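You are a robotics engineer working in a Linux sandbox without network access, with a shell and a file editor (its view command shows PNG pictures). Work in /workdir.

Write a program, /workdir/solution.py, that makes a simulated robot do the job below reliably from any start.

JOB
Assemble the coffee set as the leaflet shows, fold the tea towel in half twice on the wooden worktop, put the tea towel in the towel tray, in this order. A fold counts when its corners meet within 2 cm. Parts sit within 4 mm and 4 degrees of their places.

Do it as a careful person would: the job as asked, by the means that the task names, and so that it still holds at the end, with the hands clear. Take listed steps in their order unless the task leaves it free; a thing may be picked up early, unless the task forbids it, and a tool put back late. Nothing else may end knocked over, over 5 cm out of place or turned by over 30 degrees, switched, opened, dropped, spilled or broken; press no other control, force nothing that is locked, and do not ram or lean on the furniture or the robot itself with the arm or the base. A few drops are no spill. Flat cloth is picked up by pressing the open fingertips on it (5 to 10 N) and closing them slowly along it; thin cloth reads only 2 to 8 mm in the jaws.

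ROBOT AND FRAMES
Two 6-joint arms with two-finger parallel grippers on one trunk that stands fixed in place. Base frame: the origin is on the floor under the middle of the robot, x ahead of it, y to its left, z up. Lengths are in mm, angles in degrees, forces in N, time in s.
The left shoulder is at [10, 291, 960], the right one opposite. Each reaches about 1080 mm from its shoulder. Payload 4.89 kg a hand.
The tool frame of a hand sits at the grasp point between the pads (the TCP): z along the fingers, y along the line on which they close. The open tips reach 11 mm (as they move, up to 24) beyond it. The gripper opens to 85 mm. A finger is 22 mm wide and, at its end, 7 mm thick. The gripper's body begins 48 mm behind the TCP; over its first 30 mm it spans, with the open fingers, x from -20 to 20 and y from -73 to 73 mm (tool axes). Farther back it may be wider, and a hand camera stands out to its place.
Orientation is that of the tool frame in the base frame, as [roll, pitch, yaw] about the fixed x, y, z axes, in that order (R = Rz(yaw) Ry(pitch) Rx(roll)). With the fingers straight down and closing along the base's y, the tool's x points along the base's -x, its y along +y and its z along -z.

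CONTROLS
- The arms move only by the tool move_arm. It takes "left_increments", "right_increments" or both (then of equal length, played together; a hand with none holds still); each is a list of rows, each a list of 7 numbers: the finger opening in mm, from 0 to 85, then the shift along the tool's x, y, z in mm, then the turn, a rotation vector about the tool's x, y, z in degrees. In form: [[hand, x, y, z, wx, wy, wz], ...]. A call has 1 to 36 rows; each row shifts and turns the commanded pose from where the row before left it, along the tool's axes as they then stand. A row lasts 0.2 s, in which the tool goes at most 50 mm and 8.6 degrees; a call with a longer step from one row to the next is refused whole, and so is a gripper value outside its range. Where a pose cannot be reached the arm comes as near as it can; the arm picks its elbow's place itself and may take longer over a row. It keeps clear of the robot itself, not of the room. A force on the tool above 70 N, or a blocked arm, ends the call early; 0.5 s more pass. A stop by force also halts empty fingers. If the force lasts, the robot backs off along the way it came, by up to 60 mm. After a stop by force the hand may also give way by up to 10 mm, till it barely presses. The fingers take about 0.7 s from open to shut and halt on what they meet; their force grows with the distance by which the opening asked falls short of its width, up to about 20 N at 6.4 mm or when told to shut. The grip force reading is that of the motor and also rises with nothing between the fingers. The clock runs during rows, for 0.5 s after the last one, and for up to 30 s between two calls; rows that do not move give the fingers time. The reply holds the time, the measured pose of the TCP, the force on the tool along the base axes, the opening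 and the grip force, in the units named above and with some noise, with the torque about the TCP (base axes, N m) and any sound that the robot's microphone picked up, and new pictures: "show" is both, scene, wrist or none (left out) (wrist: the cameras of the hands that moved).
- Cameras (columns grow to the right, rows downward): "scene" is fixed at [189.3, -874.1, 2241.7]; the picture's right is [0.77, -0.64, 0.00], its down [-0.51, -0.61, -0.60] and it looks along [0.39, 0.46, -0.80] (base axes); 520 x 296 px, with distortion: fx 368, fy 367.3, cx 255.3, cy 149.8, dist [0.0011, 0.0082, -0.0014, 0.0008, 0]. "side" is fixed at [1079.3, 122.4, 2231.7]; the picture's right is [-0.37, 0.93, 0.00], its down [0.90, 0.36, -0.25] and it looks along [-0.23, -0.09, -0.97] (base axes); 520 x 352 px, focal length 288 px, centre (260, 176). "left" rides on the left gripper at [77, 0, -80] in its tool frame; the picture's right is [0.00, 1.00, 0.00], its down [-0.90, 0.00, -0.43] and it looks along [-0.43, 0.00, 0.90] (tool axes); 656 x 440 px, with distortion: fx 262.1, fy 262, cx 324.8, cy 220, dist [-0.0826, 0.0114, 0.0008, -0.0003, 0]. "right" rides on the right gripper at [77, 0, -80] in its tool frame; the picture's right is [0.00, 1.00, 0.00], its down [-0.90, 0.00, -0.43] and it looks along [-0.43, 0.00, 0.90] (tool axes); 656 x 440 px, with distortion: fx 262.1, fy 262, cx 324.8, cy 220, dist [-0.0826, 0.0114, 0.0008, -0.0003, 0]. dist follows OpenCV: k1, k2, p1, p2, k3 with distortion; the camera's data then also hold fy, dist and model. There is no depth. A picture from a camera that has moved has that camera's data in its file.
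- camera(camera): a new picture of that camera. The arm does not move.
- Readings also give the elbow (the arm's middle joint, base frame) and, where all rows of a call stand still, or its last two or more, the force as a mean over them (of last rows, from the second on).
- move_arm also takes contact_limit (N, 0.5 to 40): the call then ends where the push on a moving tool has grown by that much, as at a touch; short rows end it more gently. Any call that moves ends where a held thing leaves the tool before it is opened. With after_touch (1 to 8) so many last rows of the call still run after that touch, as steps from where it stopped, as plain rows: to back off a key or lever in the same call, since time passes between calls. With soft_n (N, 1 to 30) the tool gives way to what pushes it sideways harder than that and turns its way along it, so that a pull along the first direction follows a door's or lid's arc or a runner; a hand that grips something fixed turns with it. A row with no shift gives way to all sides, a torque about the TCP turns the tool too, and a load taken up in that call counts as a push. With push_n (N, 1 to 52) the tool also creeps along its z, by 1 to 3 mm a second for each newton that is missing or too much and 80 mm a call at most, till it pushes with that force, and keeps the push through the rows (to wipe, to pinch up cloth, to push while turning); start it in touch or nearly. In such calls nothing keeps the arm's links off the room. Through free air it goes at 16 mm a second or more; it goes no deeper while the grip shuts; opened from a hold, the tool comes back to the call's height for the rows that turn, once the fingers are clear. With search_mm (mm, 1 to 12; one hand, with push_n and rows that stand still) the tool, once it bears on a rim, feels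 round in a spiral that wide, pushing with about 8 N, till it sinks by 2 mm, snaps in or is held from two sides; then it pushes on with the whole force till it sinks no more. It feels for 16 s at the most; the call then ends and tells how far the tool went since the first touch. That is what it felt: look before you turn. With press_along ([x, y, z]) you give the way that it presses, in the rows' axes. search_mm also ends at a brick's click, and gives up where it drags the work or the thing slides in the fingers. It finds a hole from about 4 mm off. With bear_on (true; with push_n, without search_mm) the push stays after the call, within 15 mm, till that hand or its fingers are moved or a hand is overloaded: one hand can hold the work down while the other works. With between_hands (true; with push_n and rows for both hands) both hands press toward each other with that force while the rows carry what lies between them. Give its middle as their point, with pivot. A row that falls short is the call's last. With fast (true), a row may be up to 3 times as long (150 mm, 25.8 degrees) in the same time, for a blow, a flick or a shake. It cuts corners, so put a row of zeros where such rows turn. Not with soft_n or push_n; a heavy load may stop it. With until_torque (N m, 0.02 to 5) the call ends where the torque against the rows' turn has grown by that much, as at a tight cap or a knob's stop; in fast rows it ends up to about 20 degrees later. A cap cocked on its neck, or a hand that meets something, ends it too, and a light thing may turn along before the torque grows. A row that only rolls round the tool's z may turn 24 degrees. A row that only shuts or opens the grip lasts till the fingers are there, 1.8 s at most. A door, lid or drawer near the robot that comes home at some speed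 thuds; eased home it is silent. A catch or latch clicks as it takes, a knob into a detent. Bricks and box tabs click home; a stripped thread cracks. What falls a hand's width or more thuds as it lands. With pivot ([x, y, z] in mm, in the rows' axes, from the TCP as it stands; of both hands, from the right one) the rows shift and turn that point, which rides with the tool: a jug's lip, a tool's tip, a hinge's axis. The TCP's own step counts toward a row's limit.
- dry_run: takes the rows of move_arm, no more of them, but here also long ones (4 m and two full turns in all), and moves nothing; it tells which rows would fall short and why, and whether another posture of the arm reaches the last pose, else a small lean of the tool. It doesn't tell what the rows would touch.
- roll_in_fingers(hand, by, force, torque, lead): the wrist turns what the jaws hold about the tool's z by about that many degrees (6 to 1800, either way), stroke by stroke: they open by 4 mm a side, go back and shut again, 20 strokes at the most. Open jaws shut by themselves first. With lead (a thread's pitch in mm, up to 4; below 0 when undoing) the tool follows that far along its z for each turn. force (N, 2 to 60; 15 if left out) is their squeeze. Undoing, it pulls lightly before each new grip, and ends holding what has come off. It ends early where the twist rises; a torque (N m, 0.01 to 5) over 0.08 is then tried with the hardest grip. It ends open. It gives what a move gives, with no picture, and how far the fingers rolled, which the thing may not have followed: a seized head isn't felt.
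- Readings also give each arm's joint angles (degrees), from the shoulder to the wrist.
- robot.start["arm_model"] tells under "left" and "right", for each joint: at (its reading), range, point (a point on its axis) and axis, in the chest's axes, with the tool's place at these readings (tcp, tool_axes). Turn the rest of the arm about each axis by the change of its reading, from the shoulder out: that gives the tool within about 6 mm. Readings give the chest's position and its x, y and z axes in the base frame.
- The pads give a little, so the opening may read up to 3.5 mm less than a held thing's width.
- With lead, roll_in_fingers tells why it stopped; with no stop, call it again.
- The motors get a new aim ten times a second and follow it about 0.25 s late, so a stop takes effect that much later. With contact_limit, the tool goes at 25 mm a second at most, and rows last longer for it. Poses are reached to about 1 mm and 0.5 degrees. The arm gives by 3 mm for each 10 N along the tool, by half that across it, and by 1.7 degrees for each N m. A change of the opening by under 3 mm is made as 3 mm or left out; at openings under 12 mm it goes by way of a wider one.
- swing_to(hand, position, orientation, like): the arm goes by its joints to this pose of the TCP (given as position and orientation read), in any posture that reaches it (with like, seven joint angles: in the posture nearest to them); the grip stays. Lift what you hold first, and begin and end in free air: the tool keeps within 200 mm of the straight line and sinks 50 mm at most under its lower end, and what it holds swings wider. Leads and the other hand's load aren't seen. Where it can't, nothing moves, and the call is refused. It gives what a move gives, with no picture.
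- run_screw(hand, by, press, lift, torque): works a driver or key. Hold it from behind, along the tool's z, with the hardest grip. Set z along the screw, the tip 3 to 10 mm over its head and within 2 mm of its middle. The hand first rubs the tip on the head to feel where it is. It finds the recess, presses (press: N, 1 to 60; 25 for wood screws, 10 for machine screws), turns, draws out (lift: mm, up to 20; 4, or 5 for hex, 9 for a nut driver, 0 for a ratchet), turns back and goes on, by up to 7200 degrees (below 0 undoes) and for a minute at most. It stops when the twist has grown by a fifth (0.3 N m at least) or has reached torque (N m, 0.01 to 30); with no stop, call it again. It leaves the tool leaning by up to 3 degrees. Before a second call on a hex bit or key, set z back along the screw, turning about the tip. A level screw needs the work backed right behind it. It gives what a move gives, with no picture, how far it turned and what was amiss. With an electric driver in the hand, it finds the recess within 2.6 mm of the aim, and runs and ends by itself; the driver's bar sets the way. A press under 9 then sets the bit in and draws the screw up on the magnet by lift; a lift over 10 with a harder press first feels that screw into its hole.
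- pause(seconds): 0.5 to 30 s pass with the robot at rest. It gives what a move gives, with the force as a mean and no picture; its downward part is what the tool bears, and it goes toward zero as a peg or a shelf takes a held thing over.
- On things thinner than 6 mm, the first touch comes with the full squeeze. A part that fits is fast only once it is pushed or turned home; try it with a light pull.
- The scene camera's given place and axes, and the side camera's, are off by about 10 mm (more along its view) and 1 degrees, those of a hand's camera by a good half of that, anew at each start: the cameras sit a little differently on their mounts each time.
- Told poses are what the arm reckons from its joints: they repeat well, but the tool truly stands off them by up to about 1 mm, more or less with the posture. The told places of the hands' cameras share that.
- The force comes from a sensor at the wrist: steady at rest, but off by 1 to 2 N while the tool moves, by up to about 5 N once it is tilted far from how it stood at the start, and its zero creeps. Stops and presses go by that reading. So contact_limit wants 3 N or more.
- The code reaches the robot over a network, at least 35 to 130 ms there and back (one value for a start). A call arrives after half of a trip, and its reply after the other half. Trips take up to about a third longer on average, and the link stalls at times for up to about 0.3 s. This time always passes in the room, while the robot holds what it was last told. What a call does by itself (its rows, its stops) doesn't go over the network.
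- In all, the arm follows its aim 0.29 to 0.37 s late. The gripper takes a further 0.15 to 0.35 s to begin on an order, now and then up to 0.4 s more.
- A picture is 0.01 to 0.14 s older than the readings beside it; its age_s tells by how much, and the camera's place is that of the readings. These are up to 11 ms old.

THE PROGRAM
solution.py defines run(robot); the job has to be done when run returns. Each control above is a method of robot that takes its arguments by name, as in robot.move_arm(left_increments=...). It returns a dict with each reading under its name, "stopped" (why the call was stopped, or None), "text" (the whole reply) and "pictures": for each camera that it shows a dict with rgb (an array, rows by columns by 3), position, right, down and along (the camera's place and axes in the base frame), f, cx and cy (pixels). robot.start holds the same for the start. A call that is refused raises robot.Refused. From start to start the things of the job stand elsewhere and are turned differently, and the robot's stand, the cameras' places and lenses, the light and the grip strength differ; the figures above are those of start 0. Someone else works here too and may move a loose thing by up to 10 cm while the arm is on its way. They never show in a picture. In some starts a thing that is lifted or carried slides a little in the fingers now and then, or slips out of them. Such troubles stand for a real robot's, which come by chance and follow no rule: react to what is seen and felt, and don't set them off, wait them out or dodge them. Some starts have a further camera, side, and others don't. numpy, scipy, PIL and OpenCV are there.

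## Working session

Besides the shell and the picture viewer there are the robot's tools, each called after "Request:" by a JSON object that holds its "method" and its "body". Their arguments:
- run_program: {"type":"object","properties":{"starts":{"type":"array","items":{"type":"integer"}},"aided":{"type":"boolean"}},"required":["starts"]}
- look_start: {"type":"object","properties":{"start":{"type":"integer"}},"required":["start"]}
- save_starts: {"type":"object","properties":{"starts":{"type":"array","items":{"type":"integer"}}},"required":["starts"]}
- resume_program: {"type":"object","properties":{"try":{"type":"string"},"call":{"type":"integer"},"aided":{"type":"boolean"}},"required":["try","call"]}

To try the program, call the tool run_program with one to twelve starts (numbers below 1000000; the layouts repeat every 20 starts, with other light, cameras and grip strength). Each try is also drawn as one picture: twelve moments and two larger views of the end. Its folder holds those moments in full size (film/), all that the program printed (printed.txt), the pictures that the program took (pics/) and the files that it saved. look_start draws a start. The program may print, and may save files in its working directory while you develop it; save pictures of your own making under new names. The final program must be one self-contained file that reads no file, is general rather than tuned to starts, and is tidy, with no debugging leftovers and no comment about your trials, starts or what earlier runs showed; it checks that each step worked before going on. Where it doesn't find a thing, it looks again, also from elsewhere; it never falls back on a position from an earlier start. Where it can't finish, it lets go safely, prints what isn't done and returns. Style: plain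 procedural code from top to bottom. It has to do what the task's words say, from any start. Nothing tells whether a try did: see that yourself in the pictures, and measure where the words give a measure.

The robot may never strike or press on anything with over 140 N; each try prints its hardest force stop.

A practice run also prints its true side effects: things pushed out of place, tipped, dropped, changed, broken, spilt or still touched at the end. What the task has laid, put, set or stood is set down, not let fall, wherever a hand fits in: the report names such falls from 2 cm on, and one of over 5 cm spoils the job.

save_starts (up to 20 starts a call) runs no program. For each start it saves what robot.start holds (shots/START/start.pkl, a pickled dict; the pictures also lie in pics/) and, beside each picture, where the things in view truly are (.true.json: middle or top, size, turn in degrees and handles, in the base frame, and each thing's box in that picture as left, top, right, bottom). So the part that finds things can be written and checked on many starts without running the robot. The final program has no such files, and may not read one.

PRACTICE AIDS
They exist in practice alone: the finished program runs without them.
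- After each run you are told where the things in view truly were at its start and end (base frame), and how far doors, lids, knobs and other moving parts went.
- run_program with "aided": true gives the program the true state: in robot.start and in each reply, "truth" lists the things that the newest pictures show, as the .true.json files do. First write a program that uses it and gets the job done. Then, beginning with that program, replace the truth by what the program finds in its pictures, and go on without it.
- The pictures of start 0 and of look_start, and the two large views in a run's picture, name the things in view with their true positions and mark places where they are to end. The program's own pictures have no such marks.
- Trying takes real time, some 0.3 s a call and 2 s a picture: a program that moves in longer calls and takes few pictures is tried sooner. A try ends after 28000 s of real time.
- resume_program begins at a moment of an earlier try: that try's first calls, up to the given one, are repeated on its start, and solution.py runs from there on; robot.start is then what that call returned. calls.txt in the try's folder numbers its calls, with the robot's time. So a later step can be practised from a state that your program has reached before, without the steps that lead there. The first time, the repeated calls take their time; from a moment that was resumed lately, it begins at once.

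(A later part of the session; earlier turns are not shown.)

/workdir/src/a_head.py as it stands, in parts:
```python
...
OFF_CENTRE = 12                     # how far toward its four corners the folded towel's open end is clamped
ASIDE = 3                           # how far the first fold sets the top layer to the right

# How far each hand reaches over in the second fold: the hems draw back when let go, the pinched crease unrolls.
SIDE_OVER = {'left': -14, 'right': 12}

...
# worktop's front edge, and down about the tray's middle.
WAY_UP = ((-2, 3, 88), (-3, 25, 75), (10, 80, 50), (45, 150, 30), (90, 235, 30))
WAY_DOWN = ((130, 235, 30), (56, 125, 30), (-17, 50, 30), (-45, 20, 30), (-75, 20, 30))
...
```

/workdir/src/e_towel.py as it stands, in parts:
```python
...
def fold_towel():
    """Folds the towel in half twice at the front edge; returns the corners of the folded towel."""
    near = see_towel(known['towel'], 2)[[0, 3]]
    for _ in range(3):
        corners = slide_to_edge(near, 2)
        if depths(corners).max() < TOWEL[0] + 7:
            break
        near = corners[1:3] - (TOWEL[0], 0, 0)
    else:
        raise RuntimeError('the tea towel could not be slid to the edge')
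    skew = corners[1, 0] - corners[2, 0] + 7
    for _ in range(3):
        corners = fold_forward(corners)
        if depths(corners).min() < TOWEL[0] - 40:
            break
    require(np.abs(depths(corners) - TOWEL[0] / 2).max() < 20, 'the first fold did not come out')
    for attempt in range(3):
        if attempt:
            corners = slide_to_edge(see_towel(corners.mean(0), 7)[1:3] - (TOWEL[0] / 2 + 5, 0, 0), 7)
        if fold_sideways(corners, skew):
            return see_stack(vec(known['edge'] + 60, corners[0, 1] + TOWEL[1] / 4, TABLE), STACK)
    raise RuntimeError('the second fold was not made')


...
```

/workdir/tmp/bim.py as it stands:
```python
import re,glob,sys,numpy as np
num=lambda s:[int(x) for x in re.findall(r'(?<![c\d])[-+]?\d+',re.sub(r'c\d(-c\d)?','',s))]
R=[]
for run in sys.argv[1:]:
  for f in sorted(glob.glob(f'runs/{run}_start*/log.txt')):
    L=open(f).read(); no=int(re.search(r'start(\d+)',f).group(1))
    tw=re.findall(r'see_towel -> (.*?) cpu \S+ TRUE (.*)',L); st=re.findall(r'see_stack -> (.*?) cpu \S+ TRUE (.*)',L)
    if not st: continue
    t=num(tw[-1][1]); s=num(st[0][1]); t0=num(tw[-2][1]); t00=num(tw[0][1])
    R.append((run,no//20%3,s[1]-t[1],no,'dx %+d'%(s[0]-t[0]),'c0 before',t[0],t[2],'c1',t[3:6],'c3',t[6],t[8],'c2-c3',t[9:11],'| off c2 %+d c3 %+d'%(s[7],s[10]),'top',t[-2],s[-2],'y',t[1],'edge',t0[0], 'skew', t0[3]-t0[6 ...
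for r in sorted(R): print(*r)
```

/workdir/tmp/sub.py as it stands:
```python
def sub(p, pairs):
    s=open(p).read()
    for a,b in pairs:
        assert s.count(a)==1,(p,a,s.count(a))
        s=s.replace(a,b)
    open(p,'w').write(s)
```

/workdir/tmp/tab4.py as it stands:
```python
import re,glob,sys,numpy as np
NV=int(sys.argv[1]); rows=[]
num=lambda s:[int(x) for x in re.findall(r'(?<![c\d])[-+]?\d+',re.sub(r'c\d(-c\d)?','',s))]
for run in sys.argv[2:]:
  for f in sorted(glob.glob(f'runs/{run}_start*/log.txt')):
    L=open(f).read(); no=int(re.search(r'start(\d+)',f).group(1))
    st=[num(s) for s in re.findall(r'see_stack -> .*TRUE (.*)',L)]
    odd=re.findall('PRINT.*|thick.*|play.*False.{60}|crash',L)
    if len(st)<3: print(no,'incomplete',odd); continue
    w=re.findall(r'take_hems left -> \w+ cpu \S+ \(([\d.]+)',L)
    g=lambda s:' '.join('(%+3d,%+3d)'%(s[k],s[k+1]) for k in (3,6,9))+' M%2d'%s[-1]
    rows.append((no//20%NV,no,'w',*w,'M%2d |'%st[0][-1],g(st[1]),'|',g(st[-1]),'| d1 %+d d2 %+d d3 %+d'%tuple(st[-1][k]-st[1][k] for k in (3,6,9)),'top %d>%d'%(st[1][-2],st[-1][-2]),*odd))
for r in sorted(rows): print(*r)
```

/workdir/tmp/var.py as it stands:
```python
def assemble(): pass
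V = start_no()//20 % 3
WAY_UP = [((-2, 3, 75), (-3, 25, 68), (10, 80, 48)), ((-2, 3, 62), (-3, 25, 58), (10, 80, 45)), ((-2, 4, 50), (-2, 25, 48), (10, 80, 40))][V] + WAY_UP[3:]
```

```bash
cd /workdir && python3 - <<'E'
exec(open('tmp/sub.py').read())
sub('src/a_head.py',[("ASIDE = 3 ","ASIDE = 7 "),("{'left': -14, 'right': 12}","{'left': -13, 'right': 16}"),
 ("WAY_UP = ((-2, 3, 88), (-3, 25, 75), (10, 80, 50),","WAY_UP = ((-2, 3, 76), (-3, 25, 68), (10, 80, 48),")])
sub('src/e_towel.py',[("skew = corners[1, 0] - corners[2, 0] + 7","skew = corners[1, 0] - corners[2, 0] + 10")])
E
: > tmp/var.py; ./mk.sh src/dbg.py src/dbg2.py tmp/var.py; grep -nE "^ASIDE|^SIDE_OVER|^WAY_UP|skew =" solution.py
```

```text
1009 main.py
44:ASIDE = 7                           # how far the first fold sets the top layer to the right
47:SIDE_OVER = {'left': -13, 'right': 16}
54:WAY_UP = ((-2, 3, 76), (-3, 25, 68), (10, 80, 48), (45, 150, 30), (90, 235, 30))
926:    skew = corners[1, 0] - corners[2, 0] + 10
```

Request:
{"method": "run_program", "body": {"starts": [2289,2291,2290,2299,2280,2282,2283,2285,2287,2293,2294,2297], "aided": true}}

```text
start 2289: the program ran to its end; ended at 410 s after 150 calls; force stops 0; side effects: none; picture: runs/068_start2289/film.png
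truly, at the start (base frame, mm): serving board middle [855.0, -398.0, 916.0], turned 175.0 degrees; tasting glass middle [760.0, -509.0, 945.0], turned -176.0 degrees; filter saucer middle [895.0, -539.0, 919.0], turned -87.0 degrees; filter chamber middle [901.0, -257.0, 936.0], turned 9.0 degrees; filter press middle [717.0, -391.0, 930.0], turned 162.0 degrees; filter lid middle [714.0, -83.0, 923.0], turned -3.0 degrees; milk pot middle [715.0, -301.0, 932.0], turned 67.0 degrees; tea towel middle [920.0, 101.0, 911.0], its own corners [[762.0, -104.0, 911.0], [1063.0, -107.0, 911.0], [1072.0, 296.0, 911.0], [771.0, 298.0, 911.0]], 100% lying open; wooden worktop top [940.0, -9.0, 910.0], turned -90.0 degrees; towel tray top [811.0, 447.0, 914.0], turned -91.0 degrees
truly, at the end (base frame, mm): serving board middle [855.0, -398.0, 916.0], turned 175.0 degrees; tasting glass middle [888.0, -401.0, 953.0], turned 150.0 degrees; filter saucer middle [888.0, -401.0, 991.0], turned -87.0 degrees; filter chamber middle [888.0, -401.0, 1015.0], turned 11.0 degrees; filter press middle [887.0, -402.0, 1013.0], turned 163.0 degrees; filter lid middle [888.0, -401.0, 1049.0], turned -3.0 degrees; milk pot middle [809.0, -394.0, 940.0], turned 66.0 degrees; tea towel middle [811.0, 449.0, 919.0], its own corners [[712.0, 527.0, 915.0], [711.0, 517.0, 926.0], [718.0, 522.0, 927.0], [714.0, 506.0, 928.0]], 27% lying open; wooden worktop top [940.0, -9.0, 910.0], turned -90.0 degrees; towel tray top [811.0, 447.0, 914.0], turned -91.0 degrees; towel tray middle [811.0, 447.0, 925.0], turned -91.0 degrees
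truly, parts that move: top sink unit drawer slides from 0 (shut) to 475 (open) mm: 0 at the start, 0 to 0 on the way, 0 at the end; second sink unit drawer slides from 0 (shut) to 475 (open) mm: 0 at the start, 0 to 0 on the way, 0 at the end; third sink unit drawer slides from 0 (shut) to 475 (open) mm: 0 at the start, 0 to 0 on the way, 0 at the end

start 2291: the program ran to its end; ended at 398 s after 160 calls; force stops 0; side effects: none; picture: runs/068_start2291/film.png
truly, at the start (base frame, mm): serving board middle [774.0, -339.0, 916.0], turned 169.0 degrees; tasting glass middle [921.0, -200.0, 945.0], turned 66.0 degrees; filter saucer middle [703.0, -496.0, 919.0], turned -11.0 degrees; filter chamber middle [835.0, -170.0, 936.0], turned -16.0 degrees; filter press middle [745.0, -215.0, 931.0], turned 178.0 degrees; filter lid middle [911.0, -497.0, 923.0], turned -114.0 degrees; milk pot middle [920.0, -386.0, 932.0], turned 10.0 degrees; tea towel middle [920.0, 101.0, 911.0], its own corners [[762.0, -104.0, 911.0], [1063.0, -107.0, 911.0], [1072.0, 296.0, 911.0], [771.0, 298.0, 911.0]], 100% lying open; wooden worktop top [940.0, -9.0, 910.0], turned -90.0 degrees; towel tray top [885.0, 462.0, 914.0], turned -90.0 degrees
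truly, at the end (base frame, mm): serving board middle [774.0, -339.0, 916.0], turned 169.0 degrees; tasting glass middle [807.0, -346.0, 953.0], turned 65.0 degrees; filter saucer middle [807.0, -345.0, 991.0], turned -11.0 degrees; filter chamber middle [807.0, -346.0, 1015.0], turned -15.0 degrees; filter press middle [807.0, -347.0, 1013.0], turned 179.0 degrees; filter lid middle [808.0, -345.0, 1049.0], turned -114.0 degrees; milk pot middle [729.0, -330.0, 940.0], turned -30.0 degrees; tea towel middle [676.0, 10.0, 908.0], its own corners [[625.0, 97.0, 876.0], [614.0, 88.0, 874.0], [614.0, 82.0, 861.0], [604.0, 70.0, 867.0]], 23% lying open; wooden worktop top [940.0, -9.0, 910.0], turned -90.0 degrees; towel tray top [885.0, 462.0, 914.0], turned -90.0 degrees
truly, parts that move: top sink unit drawer slides from 0 (shut) to 475 (open) mm: 0 at the start, 0 to 0 on the way, 0 at the end; second sink unit drawer slides from 0 (shut) to 475 (open) mm: 0 at the start, 0 to 0 on the way, 0 at the end

start 2290: the program ran to its end; ended at 396 s after 160 calls; force stops 0; side effects: none; picture: runs/068_start2290/film.png
truly, at the start (base frame, mm): serving board middle [695.0, -313.0, 916.0], turned -161.0 degrees; tasting glass middle [918.0, -99.0, 945.0], turned 82.0 degrees; filter saucer middle [846.0, -463.0, 919.0], turned 39.0 degrees; filter chamber middle [758.0, -105.0, 936.0], turned 95.0 degrees; filter press middle [634.0, -61.0, 930.0], turned -71.0 degrees; filter lid middle [658.0, -443.0, 923.0], turned 42.0 degrees; milk pot middle [921.0, -305.0, 932.0], turned 145.0 degrees; tea towel middle [870.0, 151.0, 911.0], its own corners [[712.0, -54.0, 911.0], [1013.0, -57.0, 911.0], [1022.0, 346.0, 911.0], [721.0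, 348.0, 911.0]], 100% lying open; wooden worktop top [890.0, 41.0, 910.0], turned -90.0 degrees; towel tray top [801.0, 493.0, 914.0], turned -91.0 degrees
truly, at the end (base frame, mm): serving board middle [695.0, -313.0, 916.0], turned -161.0 degrees; tasting glass middle [727.0, -301.0, 953.0], turned 81.0 degrees; filter saucer middle [727.0, -302.0, 991.0], turned 39.0 degrees; filter chamber middle [727.0, -301.0, 1016.0], turned 95.0 degrees; filter press middle [727.0, -301.0, 1013.0], turned -71.0 degrees; filter lid middle [727.0, -301.0, 1049.0], turned 41.0 degrees; milk pot middle [653.0, -327.0, 940.0], turned 145.0 degrees; tea towel middle [649.0, 12.0, 914.0], its own corners [[553.0, 80.0, 902.0], [552.0, 73.0, 917.0], [538.0, 72.0, 914.0], [541.0, 67.0, 920.0]], 28% lying open; wooden worktop top [890.0, 41.0, 910.0], turned -90.0 degrees; towel tray top [801.0, 493.0, 914.0], turned -91.0 degrees; towel tray middle [801.0, 493.0, 925.0], turned -91.0 degrees
truly, parts that move: top sink unit drawer slides from 0 (shut) to 475 (open) mm: 0 at the start, 0 to 0 on the way, 0 at the end; second sink unit drawer slides from 0 (shut) to 475 (open) mm: 0 at the start, 0 to 0 on the way, 0 at the end; third sink unit drawer slides from 0 (shut) to 475 (open) mm: 0 at the start, 0 to 0 on the way, 0 at the end

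start 2299: the program ran to its end; ended at 368 s after 139 calls; force stops 0; side effects: none; picture: runs/068_start2299/film.png
truly, at the start (base frame, mm): serving board middle [785.0, -225.0, 916.0], turned -90.0 degrees; tasting glass middle [671.0, -168.0, 945.0], turned 29.0 degrees; filter saucer middle [747.0, -374.0, 919.0], turned 93.0 degrees; filter chamber middle [635.0, -273.0, 936.0], turned 112.0 degrees; filter press middle [911.0, -156.0, 930.0], turned 97.0 degrees; filter lid middle [894.0, -321.0, 923.0], turned -162.0 degrees; milk pot middle [837.0, -81.0, 932.0], turned -76.0 degrees; tea towel middle [910.0, 237.0, 911.0], its own corners [[749.0, 34.0, 911.0], [1050.0, 28.0, 911.0], [1064.0, 430.0, 911.0], [763.0, 437.0, 911.0]], 100% lying open; wooden worktop top [890.0, 141.0, 910.0], turned -90.0 degrees; towel tray top [797.0, 598.0, 914.0], turned -93.0 degrees
truly, at the end (base frame, mm): serving board middle [785.0, -225.0, 916.0], turned -90.0 degrees; tasting glass middle [786.0, -192.0, 953.0], turned 29.0 degrees; filter saucer middle [786.0, -192.0, 991.0], turned 96.0 degrees; filter chamber middle [785.0, -192.0, 1015.0], turned 111.0 degrees; filter press middle [787.0, -192.0, 1013.0], turned 127.0 degrees; filter lid middle [785.0, -192.0, 1049.0], turned -162.0 degrees; milk pot middle [785.0, -270.0, 940.0], turned -16.0 degrees; tea towel middle [795.0, 600.0, 918.0], its own corners [[701.0, 678.0, 915.0], [701.0, 667.0, 926.0], [702.0, 679.0, 926.0], [705.0, 675.0, 933.0]], 26% lying open; wooden worktop top [890.0, 141.0, 910.0], turned -90.0 degrees; towel tray top [797.0, 598.0, 914.0], turned -93.0 degrees
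truly, parts that move: top sink unit drawer slides from 0 (shut) to 475 (open) mm: 0 at the start, 0 to 0 on the way, 0 at the end; second sink unit drawer slides from 0 (shut) to 475 (open) mm: 0 at the start, 0 to 0 on the way, 0 at the end; third sink unit drawer slides from 0 (shut) to 475 (open) mm: 0 at the start, 0 to 0 on the way, 0 at the end; tap spout turns from 0 (shut) to 60 (open) degrees: 0 at the start, 0 to 0 on the way, 0 at the end

start 2280: the program ran to its end; ended at 326 s after 125 calls; force stops 0; side effects: none; picture: runs/068_start2280/film.png
truly, at the start (base frame, mm): serving board middle [790.0, -372.0, 916.0], turned -84.0 degrees; tasting glass middle [705.0, -215.0, 945.0], turned 51.0 degrees; filter saucer middle [912.0, -424.0, 919.0], turned -157.0 degrees; filter chamber middle [664.0, -522.0, 936.0], turned 176.0 degrees; filter press middle [765.0, -549.0, 930.0], turned -149.0 degrees; filter lid middle [666.0, -414.0, 923.0], turned 2.0 degrees; milk pot middle [814.0, -162.0, 932.0], turned -63.0 degrees; tea towel middle [883.0, 91.0, 911.0], its own corners [[720.0, -110.0, 911.0], [1021.0, -120.0, 911.0], [1039.0, 283.0, 911.0], [738.0, 292.0, 911.0]], 100% lying open; wooden worktop top [890.0, -9.0, 910.0], turned -90.0 degrees; towel tray top [823.0, 460.0, 914.0], turned -91.0 degrees
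truly, at the end (base frame, mm): serving board middle [790.0, -372.0, 916.0], turned -84.0 degrees; tasting glass middle [787.0, -341.0, 953.0], turned 50.0 degrees; filter saucer middle [787.0, -340.0, 991.0], turned -157.0 degrees; filter chamber middle [787.0, -339.0, 1015.0], turned 176.0 degrees; filter press middle [786.0, -339.0, 1013.0], turned -149.0 degrees; filter lid middle [787.0, -339.0, 1049.0], turned 2.0 degrees; milk pot middle [794.0, -419.0, 940.0], turned 12.0 degrees; tea towel middle [830.0, 466.0, 918.0], its own corners [[721.0, 527.0, 915.0], [726.0, 521.0, 925.0], [725.0, 528.0, 921.0], [732.0, 525.0, 930.0]], 27% lying open; wooden worktop top [890.0, -9.0, 910.0], turned -90.0 degrees; towel tray top [823.0, 460.0, 914.0], turned -91.0 degrees
truly, parts that move: top sink unit drawer slides from 0 (shut) to 475 (open) mm: 0 at the start, 0 to 0 on the way, 0 at the end; second sink unit drawer slides from 0 (shut) to 475 (open) mm: 0 at the start, 0 to 0 on the way, 0 at the end; third sink unit drawer slides from 0 (shut) to 475 (open) mm: 0 at the start, 0 to 0 on the way, 0 at the end; tap lever turns from 0 (shut) to 40 (open) degrees: 0 at the start, 0 to 0 on the way, 0 at the end; tap spout turns from 0 (shut) to 60 (open) degrees: 0 at the start, 0 to 0 on the way, 0 at the end

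start 2282: the program ran to its end; ended at 391 s after 150 calls; force stops 0; side effects: none; picture: runs/068_start2282/film.png
truly, at the start (base frame, mm): serving board middle [737.0, -395.0, 916.0], turned -85.0 degrees; tasting glass middle [905.0, -456.0, 945.0], turned 89.0 degrees; filter saucer middle [837.0, -570.0, 919.0], turned -160.0 degrees; filter chamber middle [891.0, -311.0, 936.0], turned -90.0 degrees; filter press middle [638.0, -535.0, 930.0], turned -180.0 degrees; filter lid middle [624.0, -246.0, 923.0], turned 11.0 degrees; milk pot middle [862.0, -215.0, 932.0], turned -155.0 degrees; tea towel middle [817.0, 44.0, 911.0], its own corners [[659.0, -161.0, 911.0], [961.0, -163.0, 911.0], [968.0, 240.0, 911.0], [667.0, 241.0, 911.0]], 100% lying open; wooden worktop top [890.0, -59.0, 910.0], turned -90.0 degrees; towel tray top [803.0, 401.0, 914.0], turned -89.0 degrees; towel tray middle [803.0, 401.0, 925.0], turned -89.0 degrees
truly, at the end (base frame, mm): serving board middle [737.0, -395.0, 916.0], turned -85.0 degrees; tasting glass middle [734.0, -363.0, 953.0], turned 89.0 degrees; filter saucer middle [734.0, -362.0, 991.0], turned -160.0 degrees; filter chamber middle [734.0, -362.0, 1016.0], turned -90.0 degrees; filter press middle [735.0, -362.0, 1013.0], turned -180.0 degrees; filter lid middle [735.0, -362.0, 1049.0], turned 11.0 degrees; milk pot middle [741.0, -441.0, 940.0], turned -85.0 degrees; tea towel middle [801.0, 404.0, 919.0], its own corners [[707.0, 476.0, 915.0], [715.0, 462.0, 922.0], [695.0, 471.0, 916.0], [700.0, 469.0, 926.0]], 27% lying open; wooden worktop top [890.0, -59.0, 910.0], turned -90.0 degrees; towel tray top [803.0, 401.0, 914.0], turned -89.0 degrees; towel tray middle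 [803.0, 401.0, 925.0], turned -89.0 degrees
truly, parts that move: top sink unit drawer slides from 0 (shut) to 475 (open) mm: 0 at the start, 0 to 0 on the way, 0 at the end; tap spout turns from 0 (shut) to 60 (open) degrees: 0 at the start, 0 to 0 on the way, 0 at the end; second sink unit drawer slides from 0 (shut) to 475 (open) mm: 0 at the start, 0 to 0 on the way, 0 at the end; third sink unit drawer slides from 0 (shut) to 475 (open) mm: 0 at the start, 0 to 0 on the way, 0 at the end

start 2283: the program ran to its end; ended at 421 s after 149 calls; force stops 0; side effects: none; picture: runs/068_start2283/film.png
truly, at the start (base frame, mm): serving board middle [835.0, -463.0, 916.0], turned 2.0 degrees; tasting glass middle [868.0, -94.0, 945.0], turned 155.0 degrees; filter saucer middle [651.0, -368.0, 919.0], turned 98.0 degrees; filter chamber middle [810.0, -204.0, 936.0], turned -73.0 degrees; filter press middle [876.0, -298.0, 930.0], turned 118.0 degrees; filter lid middle [718.0, -151.0, 923.0], turned 35.0 degrees; milk pot middle [781.0, -290.0, 932.0], turned 107.0 degrees; tea towel middle [870.0, 151.0, 911.0], its own corners [[712.0, -54.0, 911.0], [1013.0, -57.0, 911.0], [1022.0, 346.0, 911.0], [721.0, 348.0, 911.0]], 100% lying open; wooden worktop top [890.0, 41.0, 910.0], turned -90.0 degrees; towel tray top [860.0, 504.0, 914.0], turned -86.0 degrees
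truly, at the end (base frame, mm): serving board middle [835.0, -463.0, 916.0], turned 2.0 degrees; tasting glass middle [802.0, -464.0, 953.0], turned 146.0 degrees; filter saucer middle [801.0, -464.0, 991.0], turned 97.0 degrees; filter chamber middle [800.0, -464.0, 1015.0], turned -73.0 degrees; filter press middle [799.0, -465.0, 1013.0], turned 118.0 degrees; filter lid middle [800.0, -464.0, 1049.0], turned 34.0 degrees; milk pot middle [881.0, -461.0, 940.0], turned -54.0 degrees; tea towel middle [854.0, 507.0, 919.0], its own corners [[746.0, 563.0, 915.0], [748.0, 556.0, 923.0], [745.0, 565.0, 921.0], [750.0, 559.0, 928.0]], 27% lying open; wooden worktop top [890.0, 41.0, 910.0], turned -90.0 degrees; towel tray top [860.0, 504.0, 914.0], turned -86.0 degrees
truly, parts that move: top sink unit drawer slides from 0 (shut) to 475 (open) mm: 0 at the start, 0 to 0 on the way, 0 at the end; second sink unit drawer slides from 0 (shut) to 475 (open) mm: 0 at the start, 0 to 0 on the way, 0 at the end; third sink unit drawer slides from 0 (shut) to 475 (open) mm: 0 at the start, 0 to 0 on the way, 0 at the end; tap lever turns from 0 (shut) to 40 (open) degrees: 0 at the start, 0 to 0 on the way, 0 at the end; tap spout turns from 0 (shut) to 60 (open) degrees: 0 at the start, 0 to 0 on the way, 0 at the end

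start 2285: the program ran to its end; ended at 329 s after 125 calls; force stops 0; side effects: none; picture: runs/068_start2285/film.png
truly, at the start (base frame, mm): serving board middle [729.0, -168.0, 916.0], turned 91.0 degrees; tasting glass middle [831.0, -256.0, 945.0], turned -168.0 degrees; filter saucer middle [742.0, -406.0, 919.0], turned 61.0 degrees; filter chamber middle [880.0, -356.0, 936.0], turned 9.0 degrees; filter press middle [879.0, -472.0, 930.0], turned 14.0 degrees; filter lid middle [631.0, -369.0, 923.0], turned -136.0 degrees; milk pot middle [641.0, -143.0, 932.0], turned 74.0 degrees; tea towel middle [870.0, 151.0, 911.0], its own corners [[712.0, -54.0, 911.0], [1013.0, -57.0, 911.0], [1022.0, 346.0, 911.0], [721.0, 348.0, 911.0]], 100% lying open; wooden worktop top [890.0, 41.0, 910.0], turned -90.0 degrees; towel tray top [758.0, 507.0, 914.0], turned -96.0 degrees
truly, at the end (base frame, mm): serving board middle [729.0, -168.0, 916.0], turned 91.0 degrees; tasting glass middle [729.0, -201.0, 953.0], turned -168.0 degrees; filter saucer middle [730.0, -201.0, 991.0], turned 60.0 degrees; filter chamber middle [730.0, -202.0, 1015.0], turned 8.0 degrees; filter press middle [729.0, -202.0, 1013.0], turned 13.0 degrees; filter lid middle [732.0, -203.0, 1053.0], turned -125.0 degrees; milk pot middle [728.0, -121.0, 940.0], turned 4.0 degrees; tea towel middle [766.0, 512.0, 918.0], its own corners [[662.0, 582.0, 915.0], [662.0, 567.0, 925.0], [667.0, 583.0, 920.0], [671.0, 578.0, 930.0]], 27% lying open; wooden worktop top [890.0, 41.0, 910.0], turned -90.0 degrees; towel tray top [758.0, 507.0, 914.0], turned -96.0 degrees; towel tray middle [758.0, 507.0, 925.0], turned -96.0 degrees
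truly, parts that move: top sink unit drawer slides from 0 (shut) to 475 (open) mm: 0 at the start, 0 to 0 on the way, 0 at the end; second sink unit drawer slides from 0 (shut) to 475 (open) mm: 0 at the start, 0 to 0 on the way, 0 at the end; tap spout turns from 0 (shut) to 60 (open) degrees: 0 at the start, 0 to 0 on the way, 0 at the end

start 2287: the program ran to its end; ended at 353 s after 132 calls; force stops 0; side effects: none; picture: runs/068_start2287/film.png
truly, at the start (base frame, mm): serving board middle [767.0, -365.0, 916.0], turned -86.0 degrees; tasting glass middle [894.0, -133.0, 945.0], turned -158.0 degrees; filter saucer middle [898.0, -448.0, 919.0], turned -156.0 degrees; filter chamber middle [754.0, -94.0, 936.0], turned 22.0 degrees; filter press middle [663.0, -223.0, 930.0], turned -34.0 degrees; filter lid middle [648.0, -435.0, 923.0], turned -45.0 degrees; milk pot middle [893.0, -236.0, 932.0], turned -39.0 degrees; tea towel middle [870.0, 151.0, 911.0], its own corners [[712.0, -54.0, 911.0], [1013.0, -57.0, 911.0], [1022.0, 346.0, 911.0], [721.0, 348.0, 911.0]], 100% lying open; wooden worktop top [890.0, 41.0, 910.0], turned -90.0 degrees; towel tray top [760.0, 500.0, 914.0], turned -89.0 degrees
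truly, at the end (base frame, mm): serving board middle [767.0, -365.0, 916.0], turned -86.0 degrees; tasting glass middle [765.0, -332.0, 953.0], turned -158.0 degrees; filter saucer middle [765.0, -331.0, 991.0], turned -156.0 degrees; filter chamber middle [766.0, -331.0, 1015.0], turned 22.0 degrees; filter press middle [765.0, -333.0, 1013.0], turned -34.0 degrees; filter lid middle [765.0, -331.0, 1049.0], turned -45.0 degrees; milk pot middle [771.0, -410.0, 940.0], turned 31.0 degrees; tea towel middle [766.0, 508.0, 918.0], its own corners [[653.0, 565.0, 915.0], [665.0, 546.0, 926.0], [660.0, 566.0, 923.0], [666.0, 564.0, 930.0]], 27% lying open; wooden worktop top [890.0, 41.0, 910.0], turned -90.0 degrees; towel tray top [760.0, 500.0, 914.0], turned -89.0 degrees; towel tray middle [760.0, 500.0, 925.0], turned -89.0 degrees
truly, parts that move: top sink unit drawer slides from 0 (shut) to 475 (open) mm: 0 at the start, 0 to 0 on the way, 0 at the end; second sink unit drawer slides from 0 (shut) to 475 (open) mm: 0 at the start, 0 to 0 on the way, 0 at the end; third sink unit drawer slides from 0 (shut) to 475 (open) mm: 0 at the start, 0 to 0 on the way, 0 at the end

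start 2293: the program ran to its end; ended at 340 s after 125 calls; force stops 0; side effects: none; picture: runs/068_start2293/film.png
truly, at the start (base frame, mm): serving board middle [799.0, -251.0, 916.0], turned -87.0 degrees; tasting glass middle [903.0, -361.0, 945.0], turned 119.0 degrees; filter saucer middle [790.0, -469.0, 919.0], turned 114.0 degrees; filter chamber middle [778.0, -105.0, 936.0], turned 106.0 degrees; filter press middle [686.0, -384.0, 931.0], turned -167.0 degrees; filter lid middle [679.0, -490.0, 924.0], turned -160.0 degrees; milk pot middle [647.0, -221.0, 932.0], turned 127.0 degrees; tea towel middle [870.0, 151.0, 911.0], its own corners [[712.0, -54.0, 911.0], [1013.0, -57.0, 911.0], [1022.0, 346.0, 911.0], [721.0, 348.0, 911.0]], 100% lying open; wooden worktop top [890.0, 41.0, 910.0], turned -90.0 degrees; towel tray top [814.0, 500.0, 914.0], turned -87.0 degrees
truly, at the end (base frame, mm): serving board middle [799.0, -251.0, 916.0], turned -87.0 degrees; tasting glass middle [797.0, -218.0, 953.0], turned 120.0 degrees; filter saucer middle [796.0, -217.0, 991.0], turned 115.0 degrees; filter chamber middle [797.0, -216.0, 1015.0], turned 137.0 degrees; filter press middle [798.0, -216.0, 1013.0], turned -167.0 degrees; filter lid middle [796.0, -216.0, 1049.0], turned -162.0 degrees; milk pot middle [801.0, -298.0, 940.0], turned -162.0 degrees; tea towel middle [816.0, 498.0, 920.0], its own corners [[713.0, 563.0, 915.0], [715.0, 551.0, 925.0], [717.0, 565.0, 925.0], [717.0, 558.0, 933.0]], 26% lying open; wooden worktop top [890.0, 41.0, 910.0], turned -90.0 degrees; towel tray top [814.0, 500.0, 914.0], turned -87.0 degrees; towel tray middle [814.0, 500.0, 925.0], turned -87.0 degrees
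truly, parts that move: top sink unit drawer slides from 0 (shut) to 475 (open) mm: 0 at the start, 0 to 0 on the way, 0 at the end; second sink unit drawer slides from 0 (shut) to 475 (open) mm: 0 at the start, 0 to 0 on the way, 0 at the end; third sink unit drawer slides from 0 (shut) to 475 (open) mm: 0 at the start, 0 to 0 on the way, 0 at the end; tap spout turns from 0 (shut) to 60 (open) degrees: 0 at the start, 0 to 0 on the way, 0 at the end; tap lever turns from 0 (shut) to 40 (open) degrees: 0 at the start, 0 to 0 on the way, 0 at the end

start 2294: the program ran to its end; ended at 322 s after 123 calls; force stops 0; side effects: none; picture: runs/068_start2294/film.png
truly, at the start (base frame, mm): serving board middle [869.0, -322.0, 916.0], turned 18.0 degrees; tasting glass middle [921.0, -117.0, 945.0], turned -178.0 degrees; filter saucer middle [792.0, -478.0, 919.0], turned 9.0 degrees; filter chamber middle [743.0, -117.0, 936.0], turned -103.0 degrees; filter press middle [687.0, -474.0, 931.0], turned -75.0 degrees; filter lid middle [698.0, -381.0, 924.0], turned -99.0 degrees; milk pot middle [654.0, -306.0, 932.0], turned -29.0 degrees; tea towel middle [872.0, 142.0, 911.0], its own corners [[708.0, -58.0, 911.0], [1009.0, -69.0, 911.0], [1029.0, 333.0, 911.0], [728.0, 344.0, 911.0]], 100% lying open; wooden worktop top [890.0, 41.0, 910.0], turned -90.0 degrees; towel tray top [766.0, 503.0, 914.0], turned -95.0 degrees
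truly, at the end (base frame, mm): serving board middle [869.0, -323.0, 916.0], turned 18.0 degrees; tasting glass middle [839.0, -334.0, 953.0], turned 163.0 degrees; filter saucer middle [838.0, -334.0, 991.0], turned 9.0 degrees; filter chamber middle [837.0, -334.0, 1015.0], turned -103.0 degrees; filter press middle [836.0, -334.0, 1013.0], turned -75.0 degrees; filter lid middle [836.0, -334.0, 1049.0], turned -99.0 degrees; milk pot middle [912.0, -309.0, 940.0], turned -159.0 degrees; tea towel middle [769.0, 504.0, 919.0], its own corners [[678.0, 589.0, 915.0], [680.0, 580.0, 926.0], [680.0, 587.0, 925.0], [687.0, 585.0, 932.0]], 26% lying open; wooden worktop top [890.0, 41.0, 910.0], turned -90.0 degrees; towel tray top [766.0, 503.0, 914.0], turned -95.0 degrees; towel tray middle [766.0, 503.0, 925.0], turned -95.0 degrees
truly, parts that move: top sink unit drawer slides from 0 (shut) to 475 (open) mm: 0 at the start, 0 to 0 on the way, 0 at the end; second sink unit drawer slides from 0 (shut) to 475 (open) mm: 0 at the start, 0 to 0 on the way, 0 at the end; third sink unit drawer slides from 0 (shut) to 475 (open) mm: 0 at the start, 0 to 0 on the way, 0 at the end; tap spout turns from 0 (shut) to 60 (open) degrees: 0 at the start, 0 to 0 on the way, 0 at the end

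start 2297: the program ran to its end; ended at 326 s after 130 calls; force stops 0; side effects: none; picture: runs/068_start2297/film.png
truly, at the start (base frame, mm): serving board middle [713.0, -225.0, 916.0], turned 112.0 degrees; tasting glass middle [886.0, -93.0, 945.0], turned -61.0 degrees; filter saucer middle [901.0, -411.0, 919.0], turned 68.0 degrees; filter chamber middle [842.0, -212.0, 936.0], turned -152.0 degrees; filter press middle [685.0, -405.0, 931.0], turned 130.0 degrees; filter lid middle [778.0, -366.0, 923.0], turned -103.0 degrees; milk pot middle [779.0, -64.0, 932.0], turned -175.0 degrees; tea towel middle [874.0, 191.0, 911.0], its own corners [[723.0, -19.0, 911.0], [1024.0, -11.0, 911.0], [1019.0, 391.0, 911.0], [717.0, 384.0, 911.0]], 100% lying open; wooden worktop top [890.0, 91.0, 910.0], turned -90.0 degrees; towel tray top [765.0, 560.0, 914.0], turned -92.0 degrees
truly, at the end (base frame, mm): serving board middle [713.0, -225.0, 916.0], turned 112.0 degrees; tasting glass middle [726.0, -254.0, 953.0], turned -61.0 degrees; filter saucer middle [726.0, -255.0, 991.0], turned 89.0 degrees; filter chamber middle [727.0, -256.0, 1015.0], turned -151.0 degrees; filter press middle [726.0, -256.0, 1013.0], turned 131.0 degrees; filter lid middle [727.0, -256.0, 1049.0], turned -101.0 degrees; milk pot middle [695.0, -181.0, 940.0], turned 135.0 degrees; tea towel middle [769.0, 561.0, 920.0], its own corners [[670.0, 634.0, 915.0], [673.0, 624.0, 925.0], [671.0, 632.0, 924.0], [675.0, 625.0, 931.0]], 26% lying open; wooden worktop top [890.0, 91.0, 910.0], turned -90.0 degrees; towel tray top [765.0, 560.0, 914.0], turned -92.0 degrees; towel tray middle [765.0, 560.0, 925.0], turned -92.0 degrees
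truly, parts that move: top sink unit drawer slides from 0 (shut) to 475 (open) mm: 0 at the start, 0 to 0 on the way, 0 at the end; second sink unit drawer slides from 0 (shut) to 475 (open) mm: 0 at the start, 0 to 0 on the way, 0 at the end; third sink unit drawer slides from 0 (shut) to 475 (open) mm: 0 at the start, 0 to 0 on the way, 0 at the end; tap spout turns from 0 (shut) to 60 (open) degrees: 0 at the start, 0 to 0 on the way, 0 at the end
```

```bash
cd /workdir; python3 tmp/tab4.py 1 068 | cut -c1-260; python3 tmp/bim.py 068; for s in 2291 2290 2289 2282 2283; do echo == $s; grep -E "see_stack|# take_hems left|PRINT" runs/068_start$s/log.txt | cut -c1-200; done
```

```text
0 2280 w 4.1 M11 | ( +3, -5) ( +5, +6) ( +4, -2) M11 | ( +5, -6) ( +4, +1) (+11, -2) M11 | d1 +2 d2 -1 d3 +7 top 25>28 thick ['left'] 4.1
0 2282 w 2.3 3.2 5.2 M20 | ( +6,-16) (-10, -3) (-13,-11) M21 | ( +8,-14) (-12, -5) ( -7, -7) M22 | d1 +2 d2 -2 d3 +6 top 26>27 thick ['left'] 6.8 thick ['left'] 5.2
0 2283 w 3.1 3.1 3.6 M11 | ( +0,-10) ( -5, +0) ( -6, -9) M11 | ( +2, -7) ( -1, +2) ( +4, -4) M 9 | d1 +2 d2 +4 d3 +10 top 28>33
0 2285 w 4.0 M19 | ( +3,-16) ( +4, +4) ( +3, -4) M20 | ( +0,-15) ( +5, +1) ( +9, -4) M17 | d1 -3 d2 +1 d3 +6 top 24>28
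0 2287 w 3.5 M25 | (+11,-20) ( +5, +4) ( +5, -3) M25 | (+12,-19) ( +7, +1) (+13, -1) M22 | d1 +1 d2 +2 d3 +8 top 23>28 play pick filter saucer False stopped in row 3 (right hand): the force on the tool change
0 2289 w 3.6 M21 | ( -3,-13) ( -1, -8) (-10,-26) M28 | ( -1,-10) ( +6, -5) ( +2,-21) M21 | d1 +2 d2 +7 d3 +12 top 24>24 play carry  False None ('left', '[635.  269.9 921.5  34.2  -0.1  90.3]', 'to'
0 2290 w 2.3 2.6 3.3 3.3 M15 | ( +1, -7) (-12, -8) ( -9,-13) M16 | ( +0, -7) (-13, -8) (-10,-13) M16 | d1 -1 d2 -1 d3 -1 top 20>19 PRINT Not done: put the tea towel in the tray (the tea towel could not be laid in the tray).
0 2291 w 2.8 3.1 2.5 2.0 M25 | ( -4,-11) (-15,-15) (-14,-28) M31 | ( -6, -8) ( -8,-15) (-17,-25) M30 | d1 -2 d2 +7 d3 -3 top 32>19 thick ['right'] 6.4 play fold_sideways  False None ('left', '[ 753.7  -87.9 1019.8   -0.1   -0.3   90.2]' PRINT Not done: put the
0 2293 w 3.6 M14 | ( -1,-12) ( -4, +1) ( -7, -7) M13 | ( +2,-12) ( +4, +2) ( +4, -5) M14 | d1 +3 d2 +8 d3 +11 top 26>32
0 2294 w 3.6 M 8 | ( +0,-11) ( -3, -3) ( -2, -7) M11 | ( +2, -9) ( +2, -2) ( +9, -4) M10 | d1 +2 d2 +5 d3 +11 top 22>26
0 2297 w 3.4 M12 | ( -1,-10) ( -7, -2) (-10,-12) M16 | ( +3,-10) ( +1, -2) ( +5, -9) M10 | d1 +4 d2 +8 d3 +15 top 27>35 thick ['right'] 6.5
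0 2299 w 3.3 3.6 M12 | ( +0,-12) ( -4, -1) ( -7, -8) M12 | ( +0,-11) ( +1, +1) ( +4, -3) M12 | d1 +0 d2 +5 d3 +11 top 25>28 play put filter press False stopped in row 2 (right hand): the held thing left the tool
068 0 -15 2285 dx +12 c0 before -14 -8 c1 [17, -1, 11] c3 -11 -1 c2-c3 [-5, -6] | off c2 +4 c3 +2 top 15 24 y -56 edge 561 skew 1
068 0 -14 2280 dx +8 c0 before -13 -10 c1 [11, 0, 10] c3 -13 -4 c2-c3 [-5, -5] | off c2 +5 c3 +4 top 15 25 y -112 edge 561 skew 3
068 0 -14 2287 dx +10 c0 before -15 -6 c1 [16, 0, 11] c3 -12 -1 c2-c3 [-5, -5] | off c2 +6 c3 +5 top 15 22 y -113 edge 561 skew 1
068 0 -9 2283 dx +5 c0 before -15 -12 c1 [13, -2, 10] c3 -8 0 c2-c3 [-7, -6] | off c2 -5 c3 -7 top 15 29 y -111 edge 561 skew 1
068 0 -5 2289 dx +3 c0 before -15 -16 c1 [4, -3, 6] c3 -11 -6 c2-c3 [-12, -5] | off c2 +1 c3 -9 top 15 19 y -117 edge -14 skew 17
068 0 -4 2290 dx +6 c0 before -17 -11 c1 [9, 1, 9] c3 -11 -1 c2-c3 [-8, -5] | off c2 -10 c3 -10 top 16 21 y -112 edge 561 skew 0
068 0 -4 2299 dx +1 c0 before -13 -7 c1 [14, 0, 11] c3 -13 -2 c2-c3 [-3, -6] | off c2 -3 c3 -6 top 15 26 y -63 edge 562 skew 2
068 0 -2 2294 dx +0 c0 before -13 -9 c1 [12, 0, 11] c3 -14 -4 c2-c3 [-4, -5] | off c2 -3 c3 -3 top 15 23 y -113 edge 561 skew 4
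068 0 -2 2297 dx +4 c0 before -17 -9 c1 [15, -2, 11] c3 -8 0 c2-c3 [-7, -6] | off c2 -7 c3 -11 top 15 27 y -104 edge 560 skew -1
068 0 -1 2282 dx +3 c0 before -15 -11 c1 [11, 0, 10] c3 -12 -2 c2-c3 [-7, -6] | off c2 -9 c3 -13 top 15 29 y -163 edge 562 skew 3
068 0 -1 2293 dx +4 c0 before -15 -12 c1 [13, -1, 11] c3 -15 -10 c2-c3 [-9, -5] | off c2 -5 c3 -8 top 15 26 y -91 edge 560 skew 1
068 0 0 2291 dx +0 c0 before -15 -17 c1 [8, -3, 8] c3 -3 1 c2-c3 [-8, -6] | off c2 -16 c3 -15 top 15 33 y -110 edge 611 skew 2
== 2291
 237.6 # see_stack -> (610,-125) (763,-115) (766,75) (603,76) cpu 0.1 TRUE c0(-15,-110,-18) c1(+3,-4,4) c2(+8,-16,-1) c3(+20,-15,12) top 33 MAX 25
 259.6 # see_stack -> (663,-60) (857,-71) (861,88) (656,91) cpu 0.1 TRUE c0(51,98,1) c1(-4,-11,10) c2(-15,-15,3) c3(-14,-28,13) top 32 MAX 31
 280.5 # take_hems left -> False cpu 0.0 (2.8, 'TRUE c0(-4,98,0) c1(-4,-11,10) c2(-15,-15,3) c3(-16,-27,11) top 29 MAX 31')
 296.2 # see_stack -> (602,-63) (801,-70) (806,88) (603,88) cpu 0.1 TRUE c0(-4,98,0) c1(-4,-11,9) c2(-16,-14,2) c3(-16,-27,10) top 27 MAX 31
 315.6 # take_hems left -> False cpu 0.0 (3.1, 'TRUE c0(-10,97,-1) c1(-4,-10,8) c2(-15,-15,0) c3(-16,-25,12) top 18 MAX 30')
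 331.5 # see_stack -> (590,-62) (794,-70) (798,89) (598,88) cpu 0.1 TRUE c0(-10,98,-3) c1(-5,-10,6) c2(-15,-13,-2) c3(-17,-25,5) top 18 MAX 30
 350.9 # take_hems left -> False cpu 0.0 (2.5, 'TRUE c0(-6,94,-16) c1(-8,-9,-12) c2(-11,-18,-24) c3(-17,-33,-17) top 20 MAX 37')
 366.8 # see_stack -> (594,-61) (787,-70) (791,88) (604,92) cpu 0.1 TRUE c0(-7,98,-15) c1(-6,-8,-13) c2(-8,-15,-26) c3(-17,-25,-19) top 19 MAX 30
 386.2 # take_hems left -> False cpu 0.0 (2.0, 'TRUE c0(1,96,-34) c1(-11,-10,-35) c2(-8,-16,-48) c3(-12,-39,-40) top 20 MAX 41')
 392.7 # PRINT Not done: put the tea towel in the tray (the tea towel could not be laid in the tray).
== 2290
 234.6 # see_stack -> (561,-125) (708,-112) (691,88) (547,74) cpu 0.1 TRUE c0(-11,-116,-8) c1(+2,+2,7) c2(+3,-10,7) c3(+11,-10,10) top 21 MAX 15
 257.0 # see_stack -> (610,-72) (817,-56) (802,99) (603,77) cpu 0.1 TRUE c0(40,80,1) c1(+1,-7,10) c2(-12,-8,8) c3(-9,-13,13) top 20 MAX 16
 279.2 # take_hems left -> False cpu 0.0 (2.3, 'TRUE c0(-11,80,0) c1(+1,-7,10) c2(-12,-7,8) c3(-9,-13,13) top 19 MAX 16')
 295.4 # see_stack -> (559,-71) (766,-57) (749,99) (553,71) cpu 0.1 TRUE c0(-11,80,0) c1(+1,-7,10) c2(-12,-8,8) c3(-9,-13,13) top 19 MAX 16
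 314.6 # take_hems left -> False cpu 0.0 (2.6, 'TRUE c0(-16,80,-1) c1(+1,-6,9) c2(-12,-7,7) c3(-9,-12,13) top 19 MAX 15')
 330.6 # see_stack -> (554,-71) (761,-56) (744,99) (547,73) cpu 0.1 TRUE c0(-16,80,-1) c1(+1,-7,9) c2(-13,-8,7) c3(-10,-13,12) top 19 MAX 16
 349.4 # take_hems left -> False cpu 0.0 (3.3, 'TRUE c0(-19,80,-2) c1(+1,-7,9) c2(-13,-8,7) c3(-9,-12,13) top 19 MAX 15')
 365.6 # see_stack -> (550,-71) (757,-56) (741,99) (545,71) cpu 0.1 TRUE c0(-19,80,-5) c1(+0,-7,8) c2(-13,-8,6) c3(-10,-13,11) top 19 MAX 16
 384.6 # take_hems left -> False cpu 0.0 (3.3, 'TRUE c0(-24,79,-3) c1(+1,-6,8) c2(-12,-7,6) c3(-9,-11,13) top 19 MAX 14')
 391.1 # PRINT Not done: put the tea towel in the tray (the tea towel could not be laid in the tray).
== 2289
 327.3 # see_stack -> (603,-126) (758,-121) (738,79) (600,66) cpu 0.1 TRUE c0(-12,-122,-22) c1(-3,-1,2) c2(-6,+1,6) c3(+12,-9,5) top 19 MAX 21
 350.0 # see_stack -> (660,-74) (863,-59) (848,99) (659,84) cpu 0.1 TRUE c0(41,87,1) c1(-3,-13,12) c2(-1,-8,13) c3(-10,-26,8) top 24 MAX 28
 372.6 # take_hems left -> True cpu 0.0 (3.6, 'TRUE c0(-16,86,-4) c1(-4,-11,8) c2(-2,-6,9) c3(-11,-25,12) top 21 MAX 27')
 406.7 # see_stack -> (711,363) (914,368) (900,534) (712,525) cpu 0.1 TRUE c0(88,527,5) c1(-1,-10,16) c2(+6,-5,17) c3(+2,-21,18) top 24 MAX 21
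== 2282
 238.9 # see_stack -> (555,-177) (706,-169) (701,33) (548,21) cpu 0.1 TRUE c0(-12,-164,-12) c1(+11,+7,6) c2(-1,-9,1) c3(+9,-13,9) top 29 MAX 20
 261.1 # see_stack -> (608,-119) (813,-118) (808,42) (604,30) cpu 0.1 TRUE c0(45,29,1) c1(+6,-16,7) c2(-10,-3,2) c3(-13,-11,11) top 26 MAX 21
 281.8 # take_hems left -> False cpu 0.0 (2.3, 'TRUE c0(-8,29,-1) c1(+6,-16,7) c2(-12,-4,3) c3(-13,-11,11) top 18 MAX 22')
 297.6 # see_stack -> (562,-119) (761,-118) (755,41) (552,28) cpu 0.1 TRUE c0(-8,29,-1) c1(+6,-16,7) c2(-11,-3,2) c3(-13,-10,10) top 18 MAX 21
 317.1 # take_hems left -> False cpu 0.0 (3.2, 'TRUE c0(-14,29,-1) c1(+6,-16,7) c2(-11,-4,2) c3(-12,-9,12) top 18 MAX 21')
 332.9 # see_stack -> (556,-120) (755,-118) (749,42) (547,26) cpu 0.1 TRUE c0(-13,29,-3) c1(+5,-16,6) c2(-12,-3,1) c3(-14,-9,8) top 18 MAX 21
 353.9 # take_hems left -> True cpu 0.0 (5.2, 'TRUE c0(-16,29,-6) c1(+4,-15,4) c2(-9,-12,-14) c3(-15,-10,9) top 18 MAX 20')
 387.8 # see_stack -> (694,327) (905,325) (899,495) (692,478) cpu 0.1 TRUE c0(133,476,5) c1(+8,-14,12) c2(-12,-5,6) c3(-7,-7,16) top 27 MAX 22
== 2283
 264.1 # see_stack -> (549,-128) (697,-118) (691,83) (540,68) cpu 0.1 TRUE c0(-10,-120,-14) c1(+2,+0,7) c2(-8,-5,6) c3(+2,-7,12) top 29 MAX 11
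 287.5 # see_stack -> (609,-69) (816,-64) (804,92) (606,79) cpu 0.1 TRUE c0(39,74,1) c1(+0,-10,10) c2(-5,+0,10) c3(-6,-9,15) top 28 MAX 11
 308.9 # take_hems left -> False cpu 0.0 (3.1, 'TRUE c0(-15,74,-2) c1(-1,-10,8) c2(-6,+1,8) c3(-7,-8,14) top 28 MAX 12')
 325.5 # see_stack -> (553,-68) (760,-65) (749,92) (552,74) cpu 0.1 TRUE c0(-15,74,-5) c1(-1,-10,8) c2(-6,+1,8) c3(-7,-8,13) top 24 MAX 12
 345.5 # take_hems left -> False cpu 0.0 (3.1, 'TRUE c0(-21,74,-3) c1(-1,-10,7) c2(-5,+1,6) c3(-7,-8,14) top 27 MAX 12')
 362.1 # see_stack -> (545,-69) (754,-64) (743,93) (545,77) cpu 0.1 TRUE c0(-17,75,-12) c1(-5,-9,-1) c2(-9,+1,-3) c3(-11,-8,2) top 20 MAX 14
 382.1 # take_hems left -> True cpu 0.0 (3.6, 'TRUE c0(-23,72,-10) c1(-1,-9,-3) c2(-5,-3,-10) c3(-9,-6,8) top 22 MAX 11')
 417.6 # see_stack -> (760,423) (962,439) (943,602) (744,571) cpu 0.1 TRUE c0(173,563,5) c1(+2,-7,13) c2(-1,+2,11) c3(+4,-4,18) top 33 MAX 9
```

```bash
cd /workdir && grep -E "filter lid|filter press|touch_down" runs/068_start2285/log.txt | cut -c1-240 | tail -22
```

```text
  42.6 # touch_down -> -0.29 cpu 0.0 
  61.2 # touch_down -> -0.10 cpu 0.0 
  81.5 # touch_down -> -0.10 cpu 0.0 
  87.0 # plan_grip filter press -> [0,0,0] cpu 0.3 
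  93.8   play pick filter press True None ('right', '[ 880.8 -471.7  941.5   -0.     0.2    0. ]', 'to', '[ 880.5 -472.   941.     0.     0.     0. ]', 'F', [0.5, -0.4, 1.2], 'w', 36.0)
  95.8 # pick filter press -> [0,0] cpu 0.4 ('err [1.5 0. ] z[910.0, 951.0] tilt 0', 11.6)
 100.5 # set_down filter press -> [ 729.8 -201.  1023.3    0.     0.     0. ] cpu 0.0 in hand [ 1.3 -0.4 30.8] held [ 0.3 -0.  31. ] tilt 1 w 11.6
 100.5 # board_in_place filter press -> True cpu 0.0 
 105.3 # touch_down -> 0.10 cpu 0.0 
 112.7 # is_seated [D] filter press -> True cpu 0.0 seen [ 0.  -0.5  0. ] true [-0.6 -0.5] z[992.0, 1033.0] tilt 0
 112.7 # put filter press -> True cpu 0.1 
 112.7 # plan_grip filter lid -> [0,0,0] cpu 0.2 
 118.8   play pick filter lid True None ('right', '[ 632.1 -368.8  926.     0.    -0.     0. ]', 'to', '[ 632. -369.  926.    0.    0.    0.]', 'F', [0.5, 0.0, 0.7], 'w', 37.6)
 121.0 # pick filter lid -> [0,0] cpu 0.3 ('err [1. 0.] z[910.0, 937.0] tilt 0', 15.8)
 125.0 # set_down filter lid -> [ 729.5 -201.  1051.4    0.     0.     0. ] cpu 0.0 in hand [ 1.  -0.5 15.7] held [ 0. -0. 16.] tilt 0 w 15.8
 125.0 # board_in_place filter lid -> True cpu 0.0 
 127.6 # touch_down -> -0.10 cpu 0.0 
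 132.9 # is_seated [D] filter lid -> True cpu 0.0 seen [-0.5  0.   0. ] true [-1.6  0.5] z[1035.0, 1062.0] tilt 0
 132.9 # put filter lid -> True cpu 0.1 
 147.3 # touch_down -> 3.71 cpu 0.0 
 149.9 # touch_down -> 4.40 cpu 0.0 
 152.8 # touch_down -> 0.01 cpu 0.0 
```

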